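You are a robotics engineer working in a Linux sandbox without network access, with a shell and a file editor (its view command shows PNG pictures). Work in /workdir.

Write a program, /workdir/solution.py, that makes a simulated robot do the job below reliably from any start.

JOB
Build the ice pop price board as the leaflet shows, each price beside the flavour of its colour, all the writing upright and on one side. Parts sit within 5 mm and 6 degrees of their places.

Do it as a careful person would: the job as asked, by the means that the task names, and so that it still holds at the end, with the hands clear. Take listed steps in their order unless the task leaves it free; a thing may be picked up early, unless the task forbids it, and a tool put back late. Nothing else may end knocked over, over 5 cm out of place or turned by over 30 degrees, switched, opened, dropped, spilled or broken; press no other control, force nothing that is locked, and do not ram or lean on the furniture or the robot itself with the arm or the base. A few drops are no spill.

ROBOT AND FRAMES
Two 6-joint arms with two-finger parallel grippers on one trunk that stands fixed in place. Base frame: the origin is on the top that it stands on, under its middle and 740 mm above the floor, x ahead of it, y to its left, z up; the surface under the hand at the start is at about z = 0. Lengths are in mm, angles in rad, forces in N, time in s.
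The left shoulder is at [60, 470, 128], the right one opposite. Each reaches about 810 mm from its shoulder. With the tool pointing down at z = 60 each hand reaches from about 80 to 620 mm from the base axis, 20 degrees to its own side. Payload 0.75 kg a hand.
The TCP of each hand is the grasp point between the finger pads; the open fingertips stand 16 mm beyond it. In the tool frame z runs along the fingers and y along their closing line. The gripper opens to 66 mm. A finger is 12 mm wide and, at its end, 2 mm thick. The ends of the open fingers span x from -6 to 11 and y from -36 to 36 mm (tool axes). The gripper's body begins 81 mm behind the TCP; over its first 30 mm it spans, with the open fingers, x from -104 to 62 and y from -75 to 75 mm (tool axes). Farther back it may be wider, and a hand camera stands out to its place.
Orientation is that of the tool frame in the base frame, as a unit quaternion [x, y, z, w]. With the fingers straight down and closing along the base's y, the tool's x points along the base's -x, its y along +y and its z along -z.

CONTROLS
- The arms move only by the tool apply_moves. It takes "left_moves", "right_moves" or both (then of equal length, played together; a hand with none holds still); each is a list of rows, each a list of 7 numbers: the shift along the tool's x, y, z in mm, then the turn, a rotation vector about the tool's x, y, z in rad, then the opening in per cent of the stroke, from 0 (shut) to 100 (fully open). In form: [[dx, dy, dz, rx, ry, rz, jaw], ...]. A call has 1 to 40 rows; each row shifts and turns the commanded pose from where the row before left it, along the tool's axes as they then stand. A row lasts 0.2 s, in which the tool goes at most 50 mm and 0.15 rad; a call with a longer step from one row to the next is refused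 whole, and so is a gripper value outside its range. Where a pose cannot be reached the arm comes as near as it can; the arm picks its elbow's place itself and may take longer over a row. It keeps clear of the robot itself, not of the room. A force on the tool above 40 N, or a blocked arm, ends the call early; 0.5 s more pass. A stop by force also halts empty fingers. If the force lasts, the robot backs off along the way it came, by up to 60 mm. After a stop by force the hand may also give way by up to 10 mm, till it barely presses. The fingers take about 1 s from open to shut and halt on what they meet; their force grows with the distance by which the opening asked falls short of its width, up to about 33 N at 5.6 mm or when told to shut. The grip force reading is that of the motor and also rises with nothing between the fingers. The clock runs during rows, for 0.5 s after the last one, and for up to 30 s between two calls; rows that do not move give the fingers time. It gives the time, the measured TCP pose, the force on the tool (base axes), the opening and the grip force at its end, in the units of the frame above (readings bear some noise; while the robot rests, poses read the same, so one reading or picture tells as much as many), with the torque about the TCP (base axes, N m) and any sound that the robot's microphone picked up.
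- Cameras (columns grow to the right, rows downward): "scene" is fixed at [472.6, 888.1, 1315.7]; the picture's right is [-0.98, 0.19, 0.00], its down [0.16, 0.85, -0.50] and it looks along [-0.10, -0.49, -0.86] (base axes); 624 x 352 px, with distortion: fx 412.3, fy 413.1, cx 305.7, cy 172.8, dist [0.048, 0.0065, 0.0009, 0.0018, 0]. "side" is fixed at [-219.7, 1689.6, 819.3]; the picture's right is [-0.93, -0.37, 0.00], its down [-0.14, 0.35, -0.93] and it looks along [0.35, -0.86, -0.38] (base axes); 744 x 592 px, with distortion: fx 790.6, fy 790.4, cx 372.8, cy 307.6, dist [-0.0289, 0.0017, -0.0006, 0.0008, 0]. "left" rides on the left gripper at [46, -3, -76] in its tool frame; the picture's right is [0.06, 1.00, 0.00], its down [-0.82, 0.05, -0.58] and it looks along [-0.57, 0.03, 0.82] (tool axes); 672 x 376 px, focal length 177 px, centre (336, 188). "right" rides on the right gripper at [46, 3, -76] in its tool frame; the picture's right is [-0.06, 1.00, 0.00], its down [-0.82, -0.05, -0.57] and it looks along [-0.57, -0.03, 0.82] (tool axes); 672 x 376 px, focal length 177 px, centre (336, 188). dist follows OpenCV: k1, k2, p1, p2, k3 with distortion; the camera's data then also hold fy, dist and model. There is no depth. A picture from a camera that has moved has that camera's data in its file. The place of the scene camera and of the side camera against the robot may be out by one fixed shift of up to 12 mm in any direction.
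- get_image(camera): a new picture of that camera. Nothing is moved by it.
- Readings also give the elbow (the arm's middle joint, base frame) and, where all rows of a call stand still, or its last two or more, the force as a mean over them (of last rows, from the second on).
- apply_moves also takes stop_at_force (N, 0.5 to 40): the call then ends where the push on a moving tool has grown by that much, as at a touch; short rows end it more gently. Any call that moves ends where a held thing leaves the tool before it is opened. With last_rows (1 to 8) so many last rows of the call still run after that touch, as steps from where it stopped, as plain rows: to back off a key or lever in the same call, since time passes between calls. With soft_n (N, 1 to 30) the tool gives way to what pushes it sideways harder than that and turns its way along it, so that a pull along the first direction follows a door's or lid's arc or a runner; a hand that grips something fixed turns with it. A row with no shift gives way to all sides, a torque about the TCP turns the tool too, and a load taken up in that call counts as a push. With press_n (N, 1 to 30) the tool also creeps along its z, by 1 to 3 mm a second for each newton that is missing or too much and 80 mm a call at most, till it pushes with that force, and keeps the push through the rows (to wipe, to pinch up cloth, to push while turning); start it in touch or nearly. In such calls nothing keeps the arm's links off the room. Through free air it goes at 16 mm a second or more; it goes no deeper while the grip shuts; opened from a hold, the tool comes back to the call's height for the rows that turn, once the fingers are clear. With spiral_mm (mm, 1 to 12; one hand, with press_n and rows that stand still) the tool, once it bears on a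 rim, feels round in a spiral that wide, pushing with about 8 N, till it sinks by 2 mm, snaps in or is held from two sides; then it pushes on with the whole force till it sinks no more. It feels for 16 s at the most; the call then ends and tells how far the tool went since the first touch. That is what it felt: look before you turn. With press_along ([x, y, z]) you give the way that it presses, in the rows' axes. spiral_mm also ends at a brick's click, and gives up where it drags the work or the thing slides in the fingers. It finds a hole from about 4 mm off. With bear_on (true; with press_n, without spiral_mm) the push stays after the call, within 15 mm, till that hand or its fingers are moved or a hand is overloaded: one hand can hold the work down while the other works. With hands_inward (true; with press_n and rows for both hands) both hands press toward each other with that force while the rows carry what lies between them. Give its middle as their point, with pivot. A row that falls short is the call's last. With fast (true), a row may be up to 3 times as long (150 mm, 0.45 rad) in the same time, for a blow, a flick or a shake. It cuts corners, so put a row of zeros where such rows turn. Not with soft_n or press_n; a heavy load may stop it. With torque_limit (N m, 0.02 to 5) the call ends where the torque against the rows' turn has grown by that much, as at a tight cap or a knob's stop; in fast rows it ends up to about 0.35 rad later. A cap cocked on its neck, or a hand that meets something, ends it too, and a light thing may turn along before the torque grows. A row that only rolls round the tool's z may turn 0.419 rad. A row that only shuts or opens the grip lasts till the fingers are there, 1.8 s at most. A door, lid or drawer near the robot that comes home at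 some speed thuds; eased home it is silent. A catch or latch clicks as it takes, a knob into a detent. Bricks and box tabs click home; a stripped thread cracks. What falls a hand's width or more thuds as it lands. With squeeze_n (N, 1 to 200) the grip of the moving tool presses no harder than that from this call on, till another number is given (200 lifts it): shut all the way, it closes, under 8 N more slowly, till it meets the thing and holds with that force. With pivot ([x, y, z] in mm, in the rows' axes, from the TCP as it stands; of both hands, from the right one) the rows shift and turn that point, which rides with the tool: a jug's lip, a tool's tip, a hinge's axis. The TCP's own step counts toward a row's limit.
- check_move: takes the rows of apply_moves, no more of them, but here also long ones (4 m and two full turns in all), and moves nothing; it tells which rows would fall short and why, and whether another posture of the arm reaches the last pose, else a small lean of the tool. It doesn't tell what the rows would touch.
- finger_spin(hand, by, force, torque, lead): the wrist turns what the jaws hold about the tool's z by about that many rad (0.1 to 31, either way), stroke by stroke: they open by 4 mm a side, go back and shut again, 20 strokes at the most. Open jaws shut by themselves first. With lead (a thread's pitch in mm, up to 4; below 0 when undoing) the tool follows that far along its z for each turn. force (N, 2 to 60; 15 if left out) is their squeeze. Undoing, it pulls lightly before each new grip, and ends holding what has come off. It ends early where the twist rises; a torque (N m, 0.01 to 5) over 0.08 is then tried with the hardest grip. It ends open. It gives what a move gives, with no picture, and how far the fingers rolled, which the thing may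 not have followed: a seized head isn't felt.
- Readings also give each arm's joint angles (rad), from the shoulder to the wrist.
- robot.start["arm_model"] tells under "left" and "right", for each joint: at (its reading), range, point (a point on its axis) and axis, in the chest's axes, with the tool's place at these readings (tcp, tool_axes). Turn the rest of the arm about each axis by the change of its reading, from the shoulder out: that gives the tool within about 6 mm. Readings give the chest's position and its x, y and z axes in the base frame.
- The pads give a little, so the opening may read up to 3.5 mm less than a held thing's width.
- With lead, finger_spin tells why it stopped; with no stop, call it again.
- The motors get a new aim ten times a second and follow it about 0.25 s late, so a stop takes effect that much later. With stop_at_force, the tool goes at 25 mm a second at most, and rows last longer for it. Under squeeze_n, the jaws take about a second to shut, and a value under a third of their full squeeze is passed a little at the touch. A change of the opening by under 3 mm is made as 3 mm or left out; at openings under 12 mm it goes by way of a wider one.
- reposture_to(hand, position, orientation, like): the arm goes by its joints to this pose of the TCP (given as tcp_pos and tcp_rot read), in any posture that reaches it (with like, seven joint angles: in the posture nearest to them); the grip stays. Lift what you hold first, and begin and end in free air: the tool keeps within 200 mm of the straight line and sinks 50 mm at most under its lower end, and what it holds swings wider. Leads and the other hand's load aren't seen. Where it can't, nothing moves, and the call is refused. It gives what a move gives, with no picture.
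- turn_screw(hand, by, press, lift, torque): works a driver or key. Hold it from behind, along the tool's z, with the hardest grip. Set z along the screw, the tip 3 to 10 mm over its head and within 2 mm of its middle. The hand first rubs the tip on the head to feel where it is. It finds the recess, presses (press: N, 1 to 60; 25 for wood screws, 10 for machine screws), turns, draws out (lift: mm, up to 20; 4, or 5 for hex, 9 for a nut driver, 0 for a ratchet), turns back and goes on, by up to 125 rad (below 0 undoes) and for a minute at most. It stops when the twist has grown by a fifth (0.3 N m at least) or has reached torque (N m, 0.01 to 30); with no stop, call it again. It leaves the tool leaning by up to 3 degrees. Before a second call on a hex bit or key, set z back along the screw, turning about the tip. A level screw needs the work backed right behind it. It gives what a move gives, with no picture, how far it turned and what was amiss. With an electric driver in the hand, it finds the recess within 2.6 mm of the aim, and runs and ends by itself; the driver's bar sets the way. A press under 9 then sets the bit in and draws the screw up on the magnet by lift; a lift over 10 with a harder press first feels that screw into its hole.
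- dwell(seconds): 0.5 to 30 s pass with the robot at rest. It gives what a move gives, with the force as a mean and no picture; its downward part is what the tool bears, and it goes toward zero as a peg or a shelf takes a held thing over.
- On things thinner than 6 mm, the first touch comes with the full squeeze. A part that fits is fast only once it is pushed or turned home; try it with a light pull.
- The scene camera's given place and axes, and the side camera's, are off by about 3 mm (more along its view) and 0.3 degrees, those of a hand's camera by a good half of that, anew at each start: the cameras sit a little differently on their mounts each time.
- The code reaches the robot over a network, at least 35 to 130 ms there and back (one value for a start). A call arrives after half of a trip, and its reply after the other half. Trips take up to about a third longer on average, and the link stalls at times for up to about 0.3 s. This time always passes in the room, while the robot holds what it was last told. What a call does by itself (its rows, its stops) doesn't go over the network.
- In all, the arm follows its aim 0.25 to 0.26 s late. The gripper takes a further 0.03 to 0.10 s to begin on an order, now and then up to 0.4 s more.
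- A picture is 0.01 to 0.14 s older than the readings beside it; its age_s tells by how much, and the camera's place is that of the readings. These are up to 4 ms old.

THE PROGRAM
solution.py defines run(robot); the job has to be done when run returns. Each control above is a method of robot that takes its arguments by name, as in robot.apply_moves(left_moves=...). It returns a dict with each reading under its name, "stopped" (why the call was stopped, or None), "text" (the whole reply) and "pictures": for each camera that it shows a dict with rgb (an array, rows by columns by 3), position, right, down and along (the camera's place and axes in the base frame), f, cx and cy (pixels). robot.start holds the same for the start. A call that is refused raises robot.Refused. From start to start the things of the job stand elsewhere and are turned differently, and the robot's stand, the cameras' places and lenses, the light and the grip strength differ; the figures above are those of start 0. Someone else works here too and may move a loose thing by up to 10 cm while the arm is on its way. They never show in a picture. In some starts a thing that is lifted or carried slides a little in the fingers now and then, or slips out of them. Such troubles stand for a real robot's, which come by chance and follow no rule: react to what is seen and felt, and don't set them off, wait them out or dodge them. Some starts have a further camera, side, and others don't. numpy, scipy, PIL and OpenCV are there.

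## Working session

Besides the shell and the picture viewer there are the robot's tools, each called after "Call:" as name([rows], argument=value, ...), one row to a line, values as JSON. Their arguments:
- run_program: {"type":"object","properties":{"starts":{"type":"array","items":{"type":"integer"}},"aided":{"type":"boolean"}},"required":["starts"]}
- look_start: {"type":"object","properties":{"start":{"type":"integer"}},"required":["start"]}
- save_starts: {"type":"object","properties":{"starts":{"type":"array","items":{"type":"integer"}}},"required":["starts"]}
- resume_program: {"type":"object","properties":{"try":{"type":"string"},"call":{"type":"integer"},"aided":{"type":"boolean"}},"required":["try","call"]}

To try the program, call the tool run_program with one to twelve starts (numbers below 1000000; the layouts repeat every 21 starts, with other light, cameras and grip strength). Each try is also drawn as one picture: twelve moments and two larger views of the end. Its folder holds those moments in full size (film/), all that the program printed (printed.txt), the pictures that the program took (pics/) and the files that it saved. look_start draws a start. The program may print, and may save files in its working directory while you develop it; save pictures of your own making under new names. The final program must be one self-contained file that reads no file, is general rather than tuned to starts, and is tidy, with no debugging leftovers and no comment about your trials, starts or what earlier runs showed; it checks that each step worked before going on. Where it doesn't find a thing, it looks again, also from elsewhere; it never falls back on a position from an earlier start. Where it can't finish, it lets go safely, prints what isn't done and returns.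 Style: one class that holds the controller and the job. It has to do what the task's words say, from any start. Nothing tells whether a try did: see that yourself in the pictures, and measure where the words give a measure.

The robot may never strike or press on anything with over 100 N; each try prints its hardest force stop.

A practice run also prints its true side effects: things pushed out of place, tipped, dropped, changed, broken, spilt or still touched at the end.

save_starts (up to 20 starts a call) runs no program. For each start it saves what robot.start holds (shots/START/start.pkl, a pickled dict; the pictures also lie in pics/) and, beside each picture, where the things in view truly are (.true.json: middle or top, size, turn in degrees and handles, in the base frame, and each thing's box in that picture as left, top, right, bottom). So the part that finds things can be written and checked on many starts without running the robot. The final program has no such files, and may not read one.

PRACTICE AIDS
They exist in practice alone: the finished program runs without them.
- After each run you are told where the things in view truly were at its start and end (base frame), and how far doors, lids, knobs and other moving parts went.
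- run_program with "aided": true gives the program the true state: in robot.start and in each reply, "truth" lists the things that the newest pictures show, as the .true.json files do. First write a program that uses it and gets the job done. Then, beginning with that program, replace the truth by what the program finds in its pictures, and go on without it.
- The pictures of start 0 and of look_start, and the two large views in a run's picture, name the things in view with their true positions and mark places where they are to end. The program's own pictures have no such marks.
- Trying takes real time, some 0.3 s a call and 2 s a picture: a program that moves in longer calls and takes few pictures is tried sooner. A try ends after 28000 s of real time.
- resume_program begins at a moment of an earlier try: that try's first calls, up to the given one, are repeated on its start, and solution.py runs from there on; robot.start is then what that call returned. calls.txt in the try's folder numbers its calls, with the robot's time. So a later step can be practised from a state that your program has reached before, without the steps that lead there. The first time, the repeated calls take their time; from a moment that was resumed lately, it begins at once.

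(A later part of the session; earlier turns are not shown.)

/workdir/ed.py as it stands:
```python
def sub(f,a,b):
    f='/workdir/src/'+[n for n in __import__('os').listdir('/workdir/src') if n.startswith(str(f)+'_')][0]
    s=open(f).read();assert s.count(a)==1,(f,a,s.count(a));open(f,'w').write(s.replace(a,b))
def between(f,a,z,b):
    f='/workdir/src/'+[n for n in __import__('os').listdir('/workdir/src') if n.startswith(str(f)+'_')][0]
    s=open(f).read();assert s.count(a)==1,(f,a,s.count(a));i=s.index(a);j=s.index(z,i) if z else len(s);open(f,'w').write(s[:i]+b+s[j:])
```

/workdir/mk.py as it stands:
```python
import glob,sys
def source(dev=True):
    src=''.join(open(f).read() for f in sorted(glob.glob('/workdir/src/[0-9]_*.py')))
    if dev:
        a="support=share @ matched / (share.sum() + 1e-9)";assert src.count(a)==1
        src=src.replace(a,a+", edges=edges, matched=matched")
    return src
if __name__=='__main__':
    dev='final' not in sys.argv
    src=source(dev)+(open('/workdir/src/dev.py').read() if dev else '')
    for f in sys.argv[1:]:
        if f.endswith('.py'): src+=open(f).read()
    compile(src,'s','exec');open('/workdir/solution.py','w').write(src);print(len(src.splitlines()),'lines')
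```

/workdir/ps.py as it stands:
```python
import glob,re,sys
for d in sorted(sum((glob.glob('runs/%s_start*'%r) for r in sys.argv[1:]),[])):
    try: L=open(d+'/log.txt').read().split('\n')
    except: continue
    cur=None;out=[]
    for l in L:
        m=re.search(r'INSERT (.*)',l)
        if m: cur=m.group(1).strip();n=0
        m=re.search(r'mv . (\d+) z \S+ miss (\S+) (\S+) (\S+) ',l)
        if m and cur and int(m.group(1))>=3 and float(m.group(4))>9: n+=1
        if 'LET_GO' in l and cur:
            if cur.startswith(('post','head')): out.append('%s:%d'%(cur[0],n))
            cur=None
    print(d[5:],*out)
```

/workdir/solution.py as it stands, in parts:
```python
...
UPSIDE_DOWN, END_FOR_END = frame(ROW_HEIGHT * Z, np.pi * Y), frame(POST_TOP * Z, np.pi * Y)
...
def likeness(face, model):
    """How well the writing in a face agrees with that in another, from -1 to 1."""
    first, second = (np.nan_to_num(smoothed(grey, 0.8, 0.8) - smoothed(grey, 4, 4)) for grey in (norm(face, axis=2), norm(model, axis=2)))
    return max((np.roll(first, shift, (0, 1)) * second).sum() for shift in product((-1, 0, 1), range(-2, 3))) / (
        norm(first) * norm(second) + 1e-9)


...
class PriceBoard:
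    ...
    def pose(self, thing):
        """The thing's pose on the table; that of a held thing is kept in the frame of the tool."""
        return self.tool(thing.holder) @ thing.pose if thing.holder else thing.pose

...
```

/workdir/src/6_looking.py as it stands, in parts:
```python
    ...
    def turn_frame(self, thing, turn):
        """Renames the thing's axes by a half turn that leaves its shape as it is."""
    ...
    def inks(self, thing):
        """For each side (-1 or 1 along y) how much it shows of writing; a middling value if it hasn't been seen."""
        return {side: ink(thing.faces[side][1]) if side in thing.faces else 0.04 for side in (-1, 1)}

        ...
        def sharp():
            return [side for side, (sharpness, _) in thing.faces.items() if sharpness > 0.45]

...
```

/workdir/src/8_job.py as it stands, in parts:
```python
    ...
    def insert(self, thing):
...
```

```bash
cd /workdir && cat > /tmp/e.py <<'EOF'
import sys;sys.path.insert(0,'/workdir')
from ed import *
between(6,"""        if thing.writing is None or thing.kind == "headboard":""",None,'''        if thing.kind != "headboard" and abs(pose[2, 2]) < 0.5 and not thing.oriented and thing.pose[:3, 0] @ thing.last_pose[:3, 0] < 0:
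            self.turn_frame(thing, UPSIDE_DOWN)
        if thing.writing is None or thing.kind == "headboard":
            thing.oriented = max(inks.values()) > 1.6 * min(inks.values())
        elif -1 in sharp() and max(inks.values()) > 0.045:
            sharpness, face = thing.faces[-1]
            upright, inverted = (likeness(face[::step, ::step], thing.writing[1]) for step in (1, -1))
            thing.oriented = sharpness > 0.8 or (abs(upright - inverted) > 0.12 and max(upright, inverted) > 0.5)
            if inverted > upright + 0.05 * thing.pose[2, 2]:
                self.turn_frame(thing, UPSIDE_DOWN)

''')
EOF
tail -c 60 src/6_looking.py | od -c | tail -3; head -c 80 src/7_handling.py | od -c | head -2; head -c 20 src/8_job.py | od -c | head -1; python /tmp/e.py; python mk.py; grep -n -B3 "# ------------------------------------------------------------ " solution.py | grep -v "^--" | cut -c1-90 | tail -24
```

```text
0000040   n   _   f   r   a   m   e   (   t   h   i   n   g   ,       U
0000060   P   S   I   D   E   _   D   O   W   N   )  \n
0000074
0000000                   #       -   -   -   -   -   -   -   -   -   -
0000020   -   -   -   -   -   -   -   -   -   -   -   -   -   -   -   -
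0000000                   #       -   -   -   -   -   -   -   -   -   -
2128 lines
1064-                        self.accept(fit)
1065-        return good / max(seen, 1)
1066-
1067:    # ------------------------------------------------------------ detecting things
1204-            if thing.pose is None and thing.last_pose is None:
1205-                self.detect(views, thing)
1206-
1207:    # ------------------------------------------------------------ looking
1293-        filled = in_picture(view, strip) & (sample(shows(view, thing.colour), to_pixe
1294-        return abs(frontal) > 0.4 and (thing.name in view.confirmed or (thing.base is
1295-
1296:    # ------------------------------------------------------------ finding things
1437-            if inverted > upright + 0.05 * thing.pose[2, 2]:
1438-                self.turn_frame(thing, UPSIDE_DOWN)
1439-
1440:    # ------------------------------------------------------------ planning grasps
1570-                plan = cheapest([plan, self.plan_handover(thing, holds, finals)])
1571-        return plan
1572-
1573:    # ------------------------------------------------------------ taking and setting
1760-            detour()
1761-        raise RuntimeError(f"no grasp takes the {thing.name} to its place")
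1762-
1763:    # ------------------------------------------------------------ the board
```

Call:
run_program(starts=[73,74,75,77,79,80,81,84])

```text
start 73: the program ran to its end; ended at 891 s after 471 calls; force stops 0; side effects: none; picture: runs/030_start73/film.png
truly, at the start (base frame, mm): price board foot middle [201.0, 6.0, 20.0], turned -106.0 degrees; grooved post middle [406.0, 132.0, 110.0], turned -95.0 degrees; grooved post middle [400.0, 62.0, 110.0], turned -95.0 degrees; grooved post middle [393.0, -7.0, 110.0], turned -95.0 degrees; coconut slat middle [300.0, 389.0, 16.0], turned 93.0 degrees; white price tile middle [-25.0, -164.0, 16.0], turned 118.0 degrees; strawberry slat middle [491.0, 284.0, 16.0], turned 110.0 degrees; pink price tile middle [299.0, -429.0, 16.0], turned -24.0 degrees; mango slat middle [161.0, 313.0, 16.0], turned -176.0 degrees; yellow price tile middle [341.0, -315.0, 16.0], turned 179.0 degrees; chocolate slat middle [377.0, 277.0, 16.0], turned -88.0 degrees; brown price tile middle [149.0, -285.0, 16.0], turned 12.0 degrees; lime slat middle [185.0, 245.0, 16.0], turned -162.0 degrees; green price tile middle [386.0, -139.0, 16.0], turned 179.0 degrees; headboard middle [600.0, -140.0, 39.0], turned 158.0 degrees; post block middle [400.0, 62.0, 19.0], turned -95.0 degrees
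truly, at the end (base frame, mm): price board foot middle [201.0, 6.0, 20.0], turned -106.0 degrees; grooved post middle [238.0, 132.0, 113.0], turned 74.0 degrees; grooved post middle [189.0, -37.0, 113.0], turned -106.0 degrees; grooved post middle [165.0, -120.0, 113.0], turned -107.0 degrees; coconut slat middle [214.0, 48.0, 184.0], turned -106.0 degrees; white price tile middle [177.0, -79.0, 184.0], turned -107.0 degrees; strawberry slat middle [214.0, 48.0, 152.0], turned -106.0 degrees; pink price tile middle [177.0, -78.0, 152.0], turned -106.0 degrees; mango slat middle [214.0, 47.0, 120.0], turned -106.0 degrees; yellow price tile middle [177.0, -77.0, 120.0], turned -106.0 degrees; chocolate slat middle [215.0, 48.0, 88.0], turned -106.0 degrees; brown price tile middle [177.0, -78.0, 88.0], turned -106.0 degrees; lime slat middle [214.0, 48.0, 56.0], turned -107.0 degrees; green price tile middle [178.0, -79.0, 56.0], turned -106.0 degrees; headboard middle [202.0, 6.0, 241.0], turned -106.0 degrees
The price board is built.

start 74: the program ran to its end; ended at 1113 s after 591 calls; force stops 0; side effects: none; picture: runs/030_start74/film.png
truly, at the start (base frame, mm): price board foot middle [167.0, -151.0, 20.0], turned 8.0 degrees; grooved post middle [428.0, 40.0, 110.0], turned -90.0 degrees; grooved post middle [428.0, -30.0, 110.0], turned -90.0 degrees; grooved post middle [428.0, -100.0, 110.0], turned -90.0 degrees; coconut slat middle [390.0, 342.0, 16.0], turned -107.0 degrees; white price tile middle [252.0, -298.0, 16.0], turned -57.0 degrees; strawberry slat middle [434.0, 212.0, 16.0], turned 172.0 degrees; pink price tile middle [308.0, -410.0, 16.0], turned -46.0 degrees; mango slat middle [93.0, 119.0, 16.0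], turned -8.0 degrees; yellow price tile middle [426.0, -261.0, 16.0], turned 161.0 degrees; chocolate slat middle [422.0, 131.0, 16.0], turned -180.0 degrees; brown price tile middle [-10.0, -324.0, 16.0], turned 81.0 degrees; lime slat middle [263.0, 118.0, 16.0], turned -95.0 degrees; green price tile middle [438.0, -191.0, 16.0], turned -164.0 degrees; headboard middle [531.0, -94.0, 39.0], turned 92.0 degrees; post block middle [428.0, -30.0, 19.0], turned -90.0 degrees
truly, at the end (base frame, mm): price board foot middle [167.0, -151.0, 20.0], turned 8.0 degrees; grooved post middle [297.0, -133.0, 113.0], turned -173.0 degrees; grooved post middle [212.0, -145.0, 113.0], turned -172.0 degrees; grooved post middle [37.0, -168.0, 113.0], turned -172.0 degrees; coconut slat middle [126.0, -156.0, 184.0], turned 7.0 degrees; white price tile middle [256.0, -139.0, 184.0], turned 7.0 degrees; strawberry slat middle [126.0, -156.0, 152.0], turned 8.0 degrees; pink price tile middle [256.0, -139.0, 152.0], turned 7.0 degrees; mango slat middle [126.0, -156.0, 120.0], turned 8.0 degrees; yellow price tile middle [256.0, -139.0, 120.0], turned 7.0 degrees; chocolate slat middle [125.0, -156.0, 88.0], turned 8.0 degrees; brown price tile middle [255.0, -138.0, 88.0], turned 7.0 degrees; lime slat middle [124.0, -156.0, 56.0], turned 8.0 degrees; green price tile middle [255.0, -139.0, 56.0], turned 7.0 degrees; headboard middle [168.0, -150.0, 241.0], turned 8.0 degrees
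the brown slat doesn't show where it was
The price board is built.

start 75: the program ran to its end; ended at 1021 s after 536 calls; force stops 0; side effects: none; picture: runs/030_start75/film.png
truly, at the start (base frame, mm): price board foot middle [354.0, -144.0, 20.0], turned 90.0 degrees; grooved post middle [505.0, -8.0, 110.0], turned -91.0 degrees; grooved post middle [503.0, -78.0, 110.0], turned -91.0 degrees; grooved post middle [501.0, -148.0, 110.0], turned -91.0 degrees; coconut slat middle [346.0, 265.0, 16.0], turned -123.0 degrees; white price tile middle [300.0, -379.0, 16.0], turned -68.0 degrees; strawberry slat middle [457.0, 100.0, 16.0], turned 179.0 degrees; pink price tile middle [511.0, -296.0, 16.0], turned -12.0 degrees; mango slat middle [228.0, 135.0, 16.0], turned -67.0 degrees; yellow price tile middle [250.0, -448.0, 16.0], turned -94.0 degrees; chocolate slat middle [441.0, 51.0, 16.0], turned 178.0 degrees; brown price tile middle [199.0, -312.0, 16.0], turned 15.0 degrees; lime slat middle [106.0, 24.0, 16.0], turned -73.0 degrees; green price tile middle [528.0, -224.0, 16.0], turned -178.0 degrees; headboard middle [405.0, -490.0, 39.0], turned -94.0 degrees; post block middle [503.0, -78.0, 19.0], turned -91.0 degrees
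truly, at the end (base frame, mm): price board foot middle [354.0, -144.0, 20.0], turned 90.0 degrees; grooved post middle [354.0, -13.0, 113.0], turned -90.0 degrees; grooved post middle [355.0, -99.0, 113.0], turned -90.0 degrees; grooved post middle [355.0, -276.0, 113.0], turned -90.0 degrees; coconut slat middle [354.0, -189.0, 184.0], turned 90.0 degrees; white price tile middle [354.0, -56.0, 184.0], turned 90.0 degrees; strawberry slat middle [354.0, -189.0, 152.0], turned 90.0 degrees; pink price tile middle [355.0, -56.0, 152.0], turned 90.0 degrees; mango slat middle [354.0, -189.0, 120.0], turned 90.0 degrees; yellow price tile middle [355.0, -56.0, 120.0], turned 91.0 degrees; chocolate slat middle [355.0, -188.0, 88.0], turned 90.0 degrees; brown price tile middle [355.0, -57.0, 88.0], turned 90.0 degrees; lime slat middle [355.0, -188.0, 56.0], turned 90.0 degrees; green price tile middle [354.0, -56.0, 56.0], turned 90.0 degrees; headboard middle [355.0, -145.0, 241.0], turned 90.0 degrees; price board leaflet middle [622.0, 349.0, 133.0], turned -100.0 degrees
The price board is built.

start 77: the program ran to its end; ended at 1062 s after 597 calls; force stops 0; side effects: none; picture: runs/030_start77/film.png
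truly, at the start (base frame, mm): price board foot middle [301.0, -64.0, 20.0], turned 100.0 degrees; grooved post middle [490.0, -13.0, 110.0], turned -101.0 degrees; grooved post middle [477.0, -82.0, 110.0], turned -101.0 degrees; grooved post middle [465.0, -151.0, 110.0], turned -101.0 degrees; coconut slat middle [141.0, 269.0, 16.0], turned -61.0 degrees; white price tile middle [130.0, -193.0, 16.0], turned -117.0 degrees; strawberry slat middle [432.0, 172.0, 16.0], turned 90.0 degrees; pink price tile middle [179.0, -374.0, 16.0], turned -61.0 degrees; mango slat middle [238.0, 237.0, 16.0], turned -90.0 degrees; yellow price tile middle [270.0, -516.0, 16.0], turned 174.0 degrees; chocolate slat middle [433.0, 382.0, 16.0], turned -41.0 degrees; brown price tile middle [281.0, -325.0, 16.0], turned 44.0 degrees; lime slat middle [95.0, 44.0, 16.0], turned 105.0 degrees; green price tile middle [290.0, -423.0, 16.0], turned -1.0 degrees; headboard middle [552.0, -319.0, 39.0], turned -15.0 degrees; post block middle [477.0, -82.0, 19.0], turned -101.0 degrees
truly, at the end (base frame, mm): price board foot middle [301.0, -64.0, 20.0], turned 100.0 degrees; grooved post middle [279.0, 65.0, 113.0], turned -80.0 degrees; grooved post middle [294.0, -20.0, 113.0], turned -80.0 degrees; grooved post middle [323.0, -193.0, 113.0], turned -81.0 degrees; coconut slat middle [309.0, -107.0, 184.0], turned 99.0 degrees; white price tile middle [286.0, 22.0, 184.0], turned 100.0 degrees; strawberry slat middle [309.0, -107.0, 152.0], turned 99.0 degrees; pink price tile middle [287.0, 23.0, 152.0], turned 100.0 degrees; mango slat middle [309.0, -107.0, 120.0], turned 99.0 degrees; yellow price tile middle [287.0, 23.0, 120.0], turned 100.0 degrees; chocolate slat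 middle [309.0, -107.0, 88.0], turned 99.0 degrees; brown price tile middle [287.0, 23.0, 88.0], turned 100.0 degrees; lime slat middle [309.0, -107.0, 56.0], turned 100.0 degrees; green price tile middle [287.0, 22.0, 56.0], turned 100.0 degrees; headboard middle [302.0, -65.0, 241.0], turned 100.0 degrees
the brown slat doesn't go in
The price board is built.

start 79: the program ran to its end; ended at 922 s after 505 calls; force stops 0; side effects: none; picture: runs/030_start79/film.png
truly, at the start (base frame, mm): price board foot middle [303.0, -130.0, 20.0], turned -90.0 degrees; grooved post middle [465.0, -79.0, 110.0], turned -71.0 degrees; grooved post middle [488.0, -145.0, 110.0], turned -71.0 degrees; grooved post middle [511.0, -211.0, 110.0], turned -71.0 degrees; coconut slat middle [340.0, 195.0, 16.0], turned -97.0 degrees; white price tile middle [166.0, -608.0, 16.0], turned -128.0 degrees; strawberry slat middle [509.0, 138.0, 16.0], turned 113.0 degrees; pink price tile middle [110.0, -154.0, 16.0], turned -86.0 degrees; mango slat middle [142.0, 145.0, 16.0], turned -67.0 degrees; yellow price tile middle [674.0, -276.0, 16.0], turned -22.0 degrees; chocolate slat middle [420.0, 74.0, 16.0], turned -87.0 degrees; brown price tile middle [268.0, -416.0, 16.0], turned -118.0 degrees; lime slat middle [264.0, 208.0, 16.0], turned -100.0 degrees; green price tile middle [330.0, -513.0, 16.0], turned 82.0 degrees; headboard middle [404.0, -589.0, 39.0], turned 91.0 degrees; post block middle [488.0, -145.0, 19.0], turned -71.0 degrees
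truly, at the end (base frame, mm): price board foot middle [303.0, -130.0, 20.0], turned -90.0 degrees; grooved post middle [303.0, 1.0, 113.0], turned -90.0 degrees; grooved post middle [303.0, -261.0, 113.0], turned -90.0 degrees; grooved post middle [303.0, -175.0, 113.0], turned -90.0 degrees; coconut slat middle [303.0, -87.0, 184.0], turned -90.0 degrees; white price tile middle [303.0, -218.0, 184.0], turned -90.0 degrees; strawberry slat middle [303.0, -88.0, 152.0], turned -90.0 degrees; pink price tile middle [302.0, -217.0, 152.0], turned -90.0 degrees; mango slat middle [303.0, -86.0, 120.0], turned -90.0 degrees; yellow price tile middle [303.0, -219.0, 120.0], turned -90.0 degrees; chocolate slat middle [303.0, -87.0, 88.0], turned -90.0 degrees; brown price tile middle [303.0, -219.0, 88.0], turned -90.0 degrees; lime slat middle [303.0, -87.0, 56.0], turned -90.0 degrees; green price tile middle [302.0, -219.0, 56.0], turned -90.0 degrees; headboard middle [304.0, -130.0, 241.0], turned -90.0 degrees
The price board is built.

start 80: the program ran to its end; ended at 1083 s after 560 calls; force stops 0; side effects: none; picture: runs/030_start80/film.png
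truly, at the start (base frame, mm): price board foot middle [277.0, -117.0, 20.0], turned -84.0 degrees; grooved post middle [422.0, -58.0, 110.0], turned -91.0 degrees; grooved post middle [421.0, -128.0, 110.0], turned -91.0 degrees; grooved post middle [420.0, -198.0, 110.0], turned -91.0 degrees; coconut slat middle [249.0, 217.0, 16.0], turned 91.0 degrees; white price tile middle [100.0, -322.0, 16.0], turned -176.0 degrees; strawberry slat middle [451.0, 84.0, 16.0], turned 107.0 degrees; pink price tile middle [79.0, -93.0, 16.0], turned 48.0 degrees; mango slat middle [2.0, 162.0, 16.0], turned 178.0 degrees; yellow price tile middle [518.0, -242.0, 16.0], turned -176.0 degrees; chocolate slat middle [313.0, 167.0, 16.0], turned -93.0 degrees; brown price tile middle [179.0, -364.0, 16.0], turned -170.0 degrees; lime slat middle [130.0, 57.0, 16.0], turned 86.0 degrees; green price tile middle [490.0, -436.0, 16.0], turned 66.0 degrees; headboard middle [349.0, -493.0, 39.0], turned -75.0 degrees; post block middle [421.0, -128.0, 19.0], turned -91.0 degrees
truly, at the end (base frame, mm): price board foot middle [277.0, -117.0, 20.0], turned -84.0 degrees; grooved post middle [291.0, -248.0, 113.0], turned -84.0 degrees; grooved post middle [263.0, 14.0, 113.0], turned -84.0 degrees; grooved post middle [282.0, -162.0, 113.0], turned 97.0 degrees; coconut slat middle [272.0, -74.0, 184.0], turned -84.0 degrees; white price tile middle [287.0, -204.0, 184.0], turned -84.0 degrees; strawberry slat middle [272.0, -74.0, 152.0], turned -84.0 degrees; pink price tile middle [286.0, -206.0, 152.0], turned -84.0 degrees; mango slat middle [272.0, -75.0, 120.0], turned -84.0 degrees; yellow price tile middle [286.0, -205.0, 120.0], turned -83.0 degrees; chocolate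 slat middle [273.0, -75.0, 88.0], turned -84.0 degrees; brown price tile middle [286.0, -206.0, 88.0], turned -84.0 degrees; lime slat middle [273.0, -75.0, 56.0], turned -84.0 degrees; green price tile middle [286.0, -205.0, 56.0], turned -83.0 degrees; headboard middle [277.0, -117.0, 241.0], turned -84.0 degrees; post block middle [421.0, -128.0, 19.0], turned -91.0 degrees
the green tile has slipped out of the right hand
The price board is built.

start 81: the program ran to its end; ended at 1053 s after 575 calls; force stops 0; side effects: none; picture: runs/030_start81/film.png
truly, at the start (base frame, mm): price board foot middle [240.0, -24.0, 20.0], turned 107.0 degrees; grooved post middle [532.0, 91.0, 110.0], turned -117.0 degrees; grooved post middle [500.0, 29.0, 110.0], turned -117.0 degrees; grooved post middle [468.0, -33.0, 110.0], turned -117.0 degrees; coconut slat middle [486.0, 278.0, 16.0], turned 93.0 degrees; white price tile middle [278.0, -283.0, 16.0], turned 96.0 degrees; strawberry slat middle [574.0, 267.0, 16.0], turned -84.0 degrees; pink price tile middle [132.0, -302.0, 16.0], turned -37.0 degrees; mango slat middle [187.0, 311.0, 16.0], turned -119.0 degrees; yellow price tile middle [567.0, -285.0, 16.0], turned 156.0 degrees; chocolate slat middle [404.0, 365.0, 16.0], turned -67.0 degrees; brown price tile middle [487.0, -337.0, 16.0], turned -119.0 degrees; lime slat middle [283.0, 287.0, 16.0], turned 93.0 degrees; green price tile middle [378.0, -332.0, 16.0], turned 162.0 degrees; headboard middle [551.0, -191.0, 39.0], turned -172.0 degrees; post block middle [500.0, 29.0, 19.0], turned -117.0 degrees
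truly, at the end (base frame, mm): price board foot middle [240.0, -24.0, 20.0], turned 107.0 degrees; grooved post middle [201.0, 101.0, 113.0], turned -72.0 degrees; grooved post middle [227.0, 18.0, 113.0], turned -73.0 degrees; grooved post middle [280.0, -150.0, 113.0], turned -72.0 degrees; coconut slat middle [254.0, -66.0, 184.0], turned 108.0 degrees; white price tile middle [214.0, 59.0, 184.0], turned 107.0 degrees; strawberry slat middle [254.0, -66.0, 152.0], turned 108.0 degrees; pink price tile middle [214.0, 60.0, 152.0], turned 107.0 degrees; mango slat middle [254.0, -67.0, 120.0], turned 108.0 degrees; yellow price tile middle [214.0, 61.0, 120.0], turned 108.0 degrees; chocolate slat middle [253.0, -66.0, 88.0], turned 108.0 degrees; brown price tile middle [214.0, 59.0, 88.0], turned 108.0 degrees; lime slat middle [253.0, -66.0, 56.0], turned 107.0 degrees; green price tile middle [214.0, 59.0, 56.0], turned 107.0 degrees; headboard middle [241.0, -24.0, 241.0], turned 107.0 degrees
the pink tile has slipped out of the right hand
the headboard has slipped out of the right hand
The price board is built.

start 84: the program ran to its end; ended at 973 s after 536 calls; force stops 0; side effects: none; picture: runs/030_start84/film.png
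truly, at the start (base frame, mm): price board foot middle [321.0, 64.0, 20.0], turned -90.0 degrees; grooved post middle [486.0, 122.0, 110.0], turned -82.0 degrees; grooved post middle [496.0, 53.0, 110.0], turned -82.0 degrees; grooved post middle [506.0, -16.0, 110.0], turned -82.0 degrees; coconut slat middle [336.0, 335.0, 16.0], turned -84.0 degrees; white price tile middle [238.0, -347.0, 16.0], turned -115.0 degrees; strawberry slat middle [480.0, 329.0, 16.0], turned 74.0 degrees; pink price tile middle [74.0, -193.0, 16.0], turned 162.0 degrees; mango slat middle [46.0, 194.0, 16.0], turned 102.0 degrees; yellow price tile middle [395.0, -281.0, 16.0], turned 60.0 degrees; chocolate slat middle [407.0, 383.0, 16.0], turned 86.0 degrees; brown price tile middle [529.0, -168.0, 16.0], turned -41.0 degrees; lime slat middle [173.0, 257.0, 16.0], turned -137.0 degrees; green price tile middle [154.0, -251.0, 16.0], turned 20.0 degrees; headboard middle [328.0, -143.0, 39.0], turned 180.0 degrees; post block middle [496.0, 53.0, 19.0], turned -82.0 degrees
truly, at the end (base frame, mm): price board foot middle [321.0, 64.0, 20.0], turned -90.0 degrees; grooved post middle [321.0, 20.0, 113.0], turned -91.0 degrees; grooved post middle [322.0, 196.0, 113.0], turned -90.0 degrees; grooved post middle [321.0, -66.0, 113.0], turned -90.0 degrees; coconut slat middle [322.0, 108.0, 184.0], turned -91.0 degrees; white price tile middle [321.0, -23.0, 184.0], turned -90.0 degrees; strawberry slat middle [322.0, 108.0, 152.0], turned -91.0 degrees; pink price tile middle [321.0, -23.0, 152.0], turned -90.0 degrees; mango slat middle [322.0, 108.0, 120.0], turned -91.0 degrees; yellow price tile middle [320.0, -23.0, 120.0], turned -90.0 degrees; chocolate slat middle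 [322.0, 108.0, 88.0], turned -90.0 degrees; brown price tile middle [321.0, -24.0, 88.0], turned -91.0 degrees; lime slat middle [322.0, 108.0, 56.0], turned -90.0 degrees; green price tile middle [321.0, -24.0, 56.0], turned -90.0 degrees; headboard middle [322.0, 65.0, 241.0], turned -91.0 degrees
the green slat has slipped out of the left hand
The price board is built.
```

```bash
cd /workdir && cp -r src src_030 && python ps.py 030; for d in runs/030_*; do echo $d $(awk '/DIP/ && $NF>7 {print $4 $5 ":" $NF}' $d/log.txt); done; awk '/INSERT brown slat/{f=1} f{print; n++} n>105{exit}' runs/030_start77/log.txt | sed -E 's/ +/ /g' | cut -c1-150 | grep -v "mv . 1 "
```

```text
030_start73 p:0 p:0 p:0 h:0
030_start74 p:0 p:0 p:1 h:1
030_start75 p:0 p:0 p:0 h:0
030_start77 p:0 p:0 p:0 h:0
030_start79 p:0 p:0 p:0 h:0
030_start80 p:0 p:0 p:0 h:0
030_start81 p:0 p:0 p:1 h:0
030_start84 p:0 p:0 p:1 h:1
runs/030_start73
runs/030_start74 post3:13.9 headboard14.9:14.9 headboard14.8:14.8 headboard14.4:14.4
runs/030_start75
runs/030_start77 brownslat:17.5 brownslat:9.4 brownslat:17.6 brownslat:8.8 whiteslat:12.5 whiteslat:16.8 headboard14.8:14.8
runs/030_start79 greenslat:9.1 brownslat:8.6
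runs/030_start80 brownslat:8.4
runs/030_start81 post2:14.7
runs/030_start84 post1:14.2 headboard14.9:14.9 headboard13.4:13.4
 456 c236 INSERT brown slat
 472 c241 pic 85 right ok 8 bad HELD 0.88/29 d -0.8 -0.6 1.5 | -0.0 0.2 0.2
 472 c242 pic 86 left ok 4 bad HELD 0.93/56 d -0.1 0.8 -1.1 | -0.1 0.1 -0.4
 472 c242 grip -0.5 -0.0 -2.2 | -0.0 -0.1 -0.1 gap 16.8 to goal 3.1 -3.2 0.0 | -0.2 3.8 0.4 h 176.4
 473 c243 mv l 2 z 260 miss 0.7 -0.2 -0.4 | 0.5 F 2 0 2
 473 c244 pic 87 right ok 8 bad HELD 0.99/38 d -0.6 -0.2 0.2 | 0.2 -0.2 0.2
 473 c245 pic 88 left ok 4 bad HELD 0.92/55 d 0.3 0.1 -0.5 | -0.1 0.0 -0.1
 473 c245 grip -0.7 -0.0 -2.4 | 0.0 0.1 -0.0 gap 16.8 to goal -0.7 -0.3 0.0 | 0.1 3.2 0.2 h 157.2
 482 c251 mv l 13 z 229 miss 0.4 -0.5 13.0 | 1.5 F 1 -1 4
 482 c252 pic 89 right ok 8 bad HELD 0.95/42 d 1.9 -0.5 0.4 | 0.2 -4.4 0.1
 482 c253 pic 90 left ok 6 bad HELD 0.94/53 d -0.1 0.1 -0.1 | 0.0 0.1 -0.1
 482 c253 grip -1.8 -0.0 -2.1 | 0.1 4.3 0.0 gap 16.8 to goal 2.3 -0.8 0.0 | -0.1 -2.9 0.2 h 127.4
 482 c253 DIP brown slat 17.5
 483 c254 mv l 3 z 272 miss 1.9 0.9 7.4 | 0.7 F -3 6 -3
 484 c255 mv l 2 z 260 miss -1.6 4.9 0.2 | 0.6 F 2 -7 1
 484 c256 pic 91 right ok 8 bad HELD 1.00/39 d -0.5 -0.3 0.9 | 0.0 -0.3 0.2
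 484 c257 pic 92 left ok 4 bad HELD 0.96/53 d 0.3 0.0 -1.1 | -0.0 -0.0 -0.1
 484 c257 grip -2.0 -0.0 -2.0 | 0.1 4.7 0.0 gap 16.8 to goal -3.1 5.0 0.0 | -0.1 3.5 -0.6 h 159.1
 489 c259 mv l 13 z 224 miss 1.4 -2.6 8.6 | 1.0 F -0 0 0
 489 c260 pic 93 right ok 8 bad HELD 0.93/41 d -0.3 -0.0 -0.2 | 0.2 -0.1 0.0
 489 c261 pic 94 left ok 6 bad HELD 0.92/53 d 0.3 0.0 -0.5 | -0.0 0.1 -0.1
 489 c261 grip -2.2 -0.0 -2.2 | 0.3 4.8 0.1 gap 16.8 to goal 1.5 -1.8 0.0 | -0.1 0.7 0.3 h 122.3
 489 c261 DIP brown slat 9.4
 491 c262 mv l 3 z 258 miss 0.9 -2.1 -1.3 | 0.6 F -1 2 -3
 492 c263 mv l 2 z 258 miss -0.8 1.1 -0.6 | 0.3 F 3 -7 2
 492 c264 pic 95 right ok 8 bad HELD 0.99/38 d -0.1 -0.4 0.1 | 0.1 0.2 0.1
 492 c265 pic 96 left ok 3 bad HELD 0.95/53 d 0.3 0.0 -0.8 | -0.0 0.0 -0.1
 492 c265 grip -1.8 -0.0 -2.0 | 0.3 4.6 0.1 gap 16.8 to goal -1.8 0.7 0.0 | 0.1 4.1 -0.1 h 157.1
 498 c268 mv l 13 z 230 miss 1.2 -4.3 14.3 | 1.6 F 1 -1 4
 498 c269 pic 97 right ok 8 bad HELD 0.88/41 d 1.6 -0.4 0.4 | 0.2 -3.2 0.1
 498 c270 pic 98 left ok 5 bad p1:0.14/15/0 HELD 0.84/49 d -0.0 0.0 0.2 | -0.0 0.1 -0.1
 498 c270 grip -2.3 -0.0 -1.1 | 0.4 7.7 0.2 gap 16.8 to goal 3.0 -4.5 -0.0 | -0.3 -1.8 0.5 h 128.9
 498 c270 DIP brown slat 17.6
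 499 c271 mv l 3 z 267 miss 0.8 -0.5 1.7 | 0.3 F -2 4 -2
 500 c272 mv l 2 z 259 miss -0.3 0.2 0.8 | 0.1 F 3 -6 0
 500 c273 pic 99 right ok 8 bad HELD 1.00/37 d -1.0 -0.1 0.2 | -0.0 0.1 0.2
 500 c274 pic 100 left ok 2 bad HELD 0.97/52 d 0.4 0.0 -0.7 | 0.0 0.0 -0.1
 500 c274 grip -2.4 -0.0 -1.8 | 0.4 7.6 0.2 gap 16.8 to goal -2.2 0.1 0.0 | -0.2 4.0 0.2 h 158.9
 508 c279 mv l 13 z 223 miss 2.0 -2.7 8.1 | 1.0 F 1 -0 1
 508 c280 pic 101 right ok 8 bad HELD 0.89/40 d 0.2 -0.1 -0.1 | 0.2 -0.3 0.0
 508 c281 pic 102 left ok 4 bad p2:0.45/11/3 p1:0.09/11/1 HELD 0.93/50 d 0.0 0.0 0.1 | -0.0 0.1 -0.1
 508 c281 grip -2.5 -0.0 -1.8 | 0.5 7.8 0.3 gap 16.8 to goal 2.9 -2.4 0.0 | -0.0 0.5 0.4 h 122.1
 508 c281 DIP brown slat 8.8
 510 c282 mv l 3 z 258 miss 0.6 -1.5 -0.9 | 0.3 F -0 -1 -2
 510 c282 TROUBLE the brown slat doesn't go in
 510 c282 WITHDRAW
 511 c283 mv l 3 z 293 miss 1.7 1.0 5.3 | 0.8 F -3 4 -2
 511 c283 SEAT brown slat 161.0 307.9 -50.3 | 108.9 91.4 -48.6
 511 c283 plan 9.1 left f cpu 1
 511 c283 SET_DOWN brown slat 
 518 c285 pic 103 left ok 7 bad HELD 0.89/52 d -0.4 -0.0 -0.6 | -0.1 0.3 0.1
 518 c285 grip -2.4 -0.0 -2.5 | 0.4 7.4 0.2 gap 16.8 to goal 124.2 138.4 0.0 | -0.7 1.2 -23.7 h -5.2
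 520 c286 mv l 5 z 38 miss -0.8 -0.8 1.0 | 0.4 F 1 -0 0
 521 c287 LET_GO brown slat 
 524 c289 mv l 5 z 87 miss 0.2 -0.3 -1.4 | 0.5 F 0 -1 -2
 524 c289 LOCATE brown slat
 530 c291 pic 104 left ok 3 bad
 530 c291 faces brown slat {1: (1.44, 0.008), -1: (1.14, 0.191)} True None
 530 c291 plan 1.9 right None cpu 8
 530 c291 PICK right brown slat 0.0 0.0 22.0 | 0.0 180.0 0.0 lean 0 open 34
 547 c294 mv r 7 z 78 miss 0.1 3.8 -3.8 | 0.7 F -1 -4 -0
 547 c295 pic 105 right ok 6 bad
 548 c296 mv r 2 z 55 miss -0.4 -1.5 -0.7 | 0.6 F -0 -0 0
 550 c298 mv r 3 z 22 miss 0.0 0.2 0.3 | 0.1 F -0 -1 2
 554 c300 mv r 8 z 120 miss 0.2 0.2 -1.9 | 0.6 F 0 0 -3
 554 c300 INSERT brown slat
 557 c301 mv r 11 z 269 miss -0.4 -0.9 0.9 | 0.3 F -3 -3 -2
 564 c304 pic 106 left ok 4 bad HELD 0.92/42 d -0.2 -0.5 1.1 | -0.1 -0.5 0.1
 564 c305 pic 107 right ok 4 bad HELD 0.81/38 d 0.2 -0.2 0.2 | 0.1 -0.0 0.2
 564 c305 grip -0.5 0.1 0.5 | 0.0 0.5 0.2 gap 16.8 to goal -0.6 -2.1 0.0 | 0.0 -4.3 0.5 h 175.8
 565 c306 mv r 2 z 251 miss -0.0 -0.9 -0.9 | 0.1 F 3 5 2
 565 c307 pic 108 left ok 4 bad HELD 1.00/26 d -0.2 -0.0 0.3 | 0.0 0.1 -0.0
 565 c308 pic 109 right ok 4 bad HELD 0.92/38 d 0.4 0.1 0.0 | -0.0 0.1 -0.2
 565 c308 grip -0.2 0.1 0.6 | -0.0 0.3 0.1 gap 16.8 to goal 1.4 -1.0 0.0 | -0.1 -3.6 -0.2 h 157.3
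 570 c310 mv r 13 z 208 miss 0.4 -0.2 0.4 | 0.2 F 0 0 0
 570 c311 pic 110 left ok 4 bad HELD 0.91/36 d -0.8 -0.5 -0.6 | -0.1 0.0 -0.0
 570 c312 pic 111 right ok 6 bad HELD 0.96/37 d 1.0 0.2 0.2 | 0.0 -0.0 -0.1
 570 c312 grip 0.2 0.0 0.3 | -0.1 0.3 -0.1 gap 16.8 to goal -0.3 -0.4 0.0 | -0.3 -0.0 -0.1 h 114.0
 570 c312 DIP brown slat 0.1
 572 c313 mv r 6 z 134 miss 0.4 -0.3 0.5 | 0.3 F 0 1 1
 572 c313 LET_GO brown slat 
 576 c315 mv r 10 z 263 miss 0.3 0.3 1.8 | 0.5 F -3 -4 -3
 580 c316 mv l 10 z 141 miss -0.9 0.3 -0.5 | 0.5 F -0 3 1
 580 c317 pic 112 left ok 8 bad
 580 c317 SEAT brown slat 0.2 0.8 0.0 | 0.4 -0.0 -0.2
 580 c317 INSTALL brown tile
 580 c317 SEAT brown tile -343.3 64.0 -72.2 | 0.0 0.0 -56.0
 580 c317 faces brown tile {-1: (0.97, 0.25), 1: (0.51, 0.006)} True None
 580 c317 plan 6.7 right None cpu 2
 580 c317 PICK right brown tile 0.0 0.0 29.0 | 177.3 0.0 31.3 lean 0 open 34
 591 c320 pic 113 right ok 5 bad
```

```bash
cd /workdir && for d in runs/02[015]_*; do echo $d $(awk '/DIP/ && $NF>7 {print $4 $5 ":" $NF}' $d/log.txt); done; for r in 74 84; do awk '/INSERT headboard/{f=1} f{print; n++} /LET_GO/&&f{exit}' runs/030_start$r/log.txt | sed -E 's/ +/ /g' | cut -c1-150 | grep -v " pic "; done
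```

```text
runs/020_start45
runs/020_start46 post2:31.9 headboard15.2:15.2
runs/020_start48 whiteslat:8.7 whiteslat:17.3 whiteslat:18.5
runs/020_start49 pinkslat:17.5
runs/020_start50
runs/020_start54
runs/020_start56 brownslat:9.0 brownslat:16.1 brownslat:9.0
runs/020_start59 brownslat:7.9
runs/021_start44
runs/021_start47
runs/021_start51 post1:8.4
runs/021_start52
runs/021_start53
runs/021_start55 post3:19.9 post3:19.9
runs/021_start57 post1:31.7 post1:23.7
runs/021_start59 post3:21.8 whiteslat:10.0 whiteslat:17.1
runs/025_start58 post1:32.4 greenslat:17.3
runs/025_start61
runs/025_start63
runs/025_start64
runs/025_start65
runs/025_start66 post2:30.1 post2:30.1 post2:29.0 post2:50.7
runs/025_start67 post3:31.0
runs/025_start68
 1053 c541 INSERT headboard
 1061 c543 mv l 6 z 265 miss -0.3 4.5 -3.1 | 0.8 F 1 -4 0
 1061 c545 grip -6.8 -0.0 -2.2 | -0.2 -0.1 0.1 gap 7.4 to goal -6.1 5.4 0.0 | 0.6 -0.1 -0.6 h 47.9
 1063 c546 mv r 2 z 285 miss -1.0 2.1 5.4 | 1.3 F -0 3 1
 1063 c548 grip -8.2 -0.1 -1.5 | -0.2 0.0 0.2 gap 7.4 to goal -2.2 3.0 0.0 | 1.2 -0.5 0.1 h 28.7
 1065 c549 mv r 1 z 277 miss 0.3 0.6 1.4 | 0.3 F -1 0 0
 1066 c550 mv r 1 z 277 miss -0.8 -0.0 0.9 | 0.2 F 0 0 -1
 1067 c551 mv r 1 z 276 miss 0.1 -0.4 0.5 | 0.3 F -1 0 -2
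 1068 c552 mv r 3 z 265 miss 1.3 -0.4 7.2 | 1.3 F 1 2 6
 1068 c554 grip -7.3 -0.1 -2.1 | -0.2 -3.4 0.2 gap 7.4 to goal 0.1 0.7 0.0 | 0.9 2.7 -0.6 h 8.6
 1068 c554 DIP headboard 14.9
 1070 c555 mv r 3 z 301 miss -0.3 -0.5 -0.2 | 0.2 F -1 -3 -3
 1071 c556 mv r 2 z 281 miss 1.3 -1.0 0.5 | 0.6 F 1 4 2
 1071 c558 grip -7.1 -0.1 -2.1 | -0.3 -3.6 0.2 gap 7.4 to goal 1.5 -0.6 0.0 | 0.1 0.1 -0.5 h 23.7
 1073 c559 mv r 1 z 277 miss 0.8 0.1 0.6 | 0.1 F 0 3 0
 1074 c560 mv r 3 z 272 miss 2.0 -0.9 14.1 | 2.5 F -0 0 12
 1074 c562 grip -6.8 -0.1 -1.9 | -0.3 -4.7 0.3 gap 7.4 to goal 2.4 1.4 0.0 | 2.1 -0.1 -0.1 h 15.1
 1074 c562 DIP headboard 14.8
 1076 c563 mv r 3 z 306 miss -0.1 -1.4 -1.6 | 0.2 F -0 -4 -3
 1078 c564 mv r 2 z 281 miss 0.4 0.4 0.9 | 0.4 F 1 -1 0
 1078 c566 grip -7.5 -0.1 -1.4 | -0.4 -4.8 0.3 gap 7.4 to goal -0.2 0.6 0.0 | 0.1 0.1 0.1 h 24.1
 1079 c567 mv r 1 z 278 miss -0.2 0.0 2.2 | 0.4 F -0 2 -0
 1080 c568 mv r 1 z 275 miss 0.1 -0.1 -0.1 | 0.3 F 1 1 0
 1082 c569 mv r 3 z 265 miss 1.6 -0.3 6.9 | 1.2 F 0 1 8
 1082 c571 grip -6.8 -0.1 -1.7 | -0.4 -8.2 0.3 gap 7.4 to goal -0.3 0.6 0.0 | 1.0 2.6 0.0 h 8.5
 1082 c571 DIP headboard 14.4
 1084 c572 mv r 3 z 297 miss 0.2 -0.9 -3.4 | 0.5 F -0 -3 -4
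 1085 c573 mv r 2 z 278 miss -0.5 1.5 -1.8 | 0.2 F -0 2 0
 1085 c575 grip -6.7 -0.2 -1.7 | -0.5 -8.4 0.3 gap 7.4 to goal -1.0 1.7 0.0 | -0.1 0.4 -0.0 h 21.9
 1086 c576 mv r 1 z 274 miss -0.7 0.4 -1.1 | 0.2 F 0 4 -1
 1087 c577 mv r 1 z 276 miss -0.9 -0.0 0.3 | 0.2 F -0 3 -1
 1089 c578 mv r 3 z 258 miss -1.0 0.5 0.4 | 0.4 F -2 2 5
 1089 c580 grip -6.4 -0.2 -1.9 | -0.5 -8.2 0.3 gap 7.4 to goal -0.2 0.7 0.0 | 0.1 -0.2 0.4 h 1.4
 1089 c580 DIP headboard 1.0
 1091 c581 mv r 2 z 258 miss 0.5 1.0 7.4 | 1.4 F -2 -0 13
 1091 c581 LET_GO headboard 
 914 c489 INSERT headboard
 927 c494 grip -1.9 -0.1 0.0 | 0.5 -2.1 0.2 gap 7.4 to goal 5.4 7.6 0.0 | -0.3 -3.5 -1.0 h 25.6
 929 c495 mv r 2 z 272 miss -1.3 0.8 -4.8 | 0.7 F 3 7 0
 929 c497 grip -2.4 -0.2 -0.0 | 0.8 -1.5 0.3 gap 7.4 to goal -1.0 0.6 0.0 | -0.2 -0.0 -0.0 h 17.4
 930 c498 mv r 1 z 270 miss 0.4 1.2 -2.4 | 0.4 F 0 0 -3
 931 c499 mv r 1 z 271 miss 0.4 1.3 -1.8 | 0.5 F 1 1 -2
 932 c500 mv r 1 z 274 miss -1.0 -0.1 1.5 | 0.5 F 4 6 1
 933 c501 mv r 1 z 271 miss 2.2 1.0 -1.2 | 0.9 F -2 -4 -3
 934 c502 mv r 1 z 273 miss 0.1 -0.2 0.4 | 0.1 F 1 2 -2
 935 c503 mv r 3 z 268 miss -1.0 -0.4 13.6 | 2.1 F 3 4 5
 935 c505 grip -2.1 -0.2 0.3 | 0.8 -3.1 0.3 gap 7.4 to goal -1.1 0.1 0.0 | 0.7 0.3 0.3 h 14.9
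 935 c505 DIP headboard 14.9
 937 c506 mv r 3 z 308 miss -0.9 0.3 3.9 | 0.7 F -3 -5 -5
 938 c507 mv r 3 z 278 miss -1.6 -0.0 1.5 | 0.5 F 3 6 1
 938 c509 grip -2.1 -0.1 0.4 | 1.0 -3.1 0.4 gap 7.4 to goal -1.9 0.2 0.0 | 0.1 0.4 0.2 h 24.6
 940 c510 mv r 1 z 273 miss -0.2 1.3 0.5 | 0.4 F 3 5 1
 941 c511 mv r 1 z 273 miss -1.3 -1.1 1.4 | 0.5 F 4 5 0
 942 c512 mv r 1 z 272 miss -0.2 -0.4 -0.5 | 0.1 F 3 6 1
 943 c513 mv r 3 z 263 miss 0.5 -0.3 8.4 | 0.9 F 3 4 4
 943 c515 grip -1.9 -0.1 -1.2 | 0.9 -6.3 0.5 gap 7.4 to goal 2.3 -0.2 0.0 | 0.2 -2.4 -0.3 h 8.0
 943 c515 DIP headboard 13.4
 945 c516 mv r 3 z 300 miss 0.5 -0.4 1.3 | 0.2 F -3 -5 -4
 946 c517 mv r 2 z 277 miss 0.2 1.4 -0.5 | 0.1 F 4 5 1
 946 c519 grip -1.5 -0.1 -1.5 | 0.9 -6.4 0.5 gap 7.4 to goal -0.1 0.9 0.0 | -0.1 -0.1 -0.1 h 22.7
 947 c520 mv r 1 z 273 miss 0.0 0.2 -0.4 | 0.1 F 4 6 1
 948 c521 mv r 3 z 256 miss 1.7 0.2 0.3 | 0.4 F 4 6 0
 948 c525 grip -0.4 -0.0 -2.0 | 1.1 -6.3 0.5 gap 7.4 to goal 0.3 0.2 0.0 | -0.2 0.1 -0.3 h 1.5
 948 c525 DIP headboard 0.7
 950 c526 mv r 2 z 255 miss 0.5 0.4 6.6 | 1.0 F 3 3 4
 950 c526 LET_GO headboard 
```

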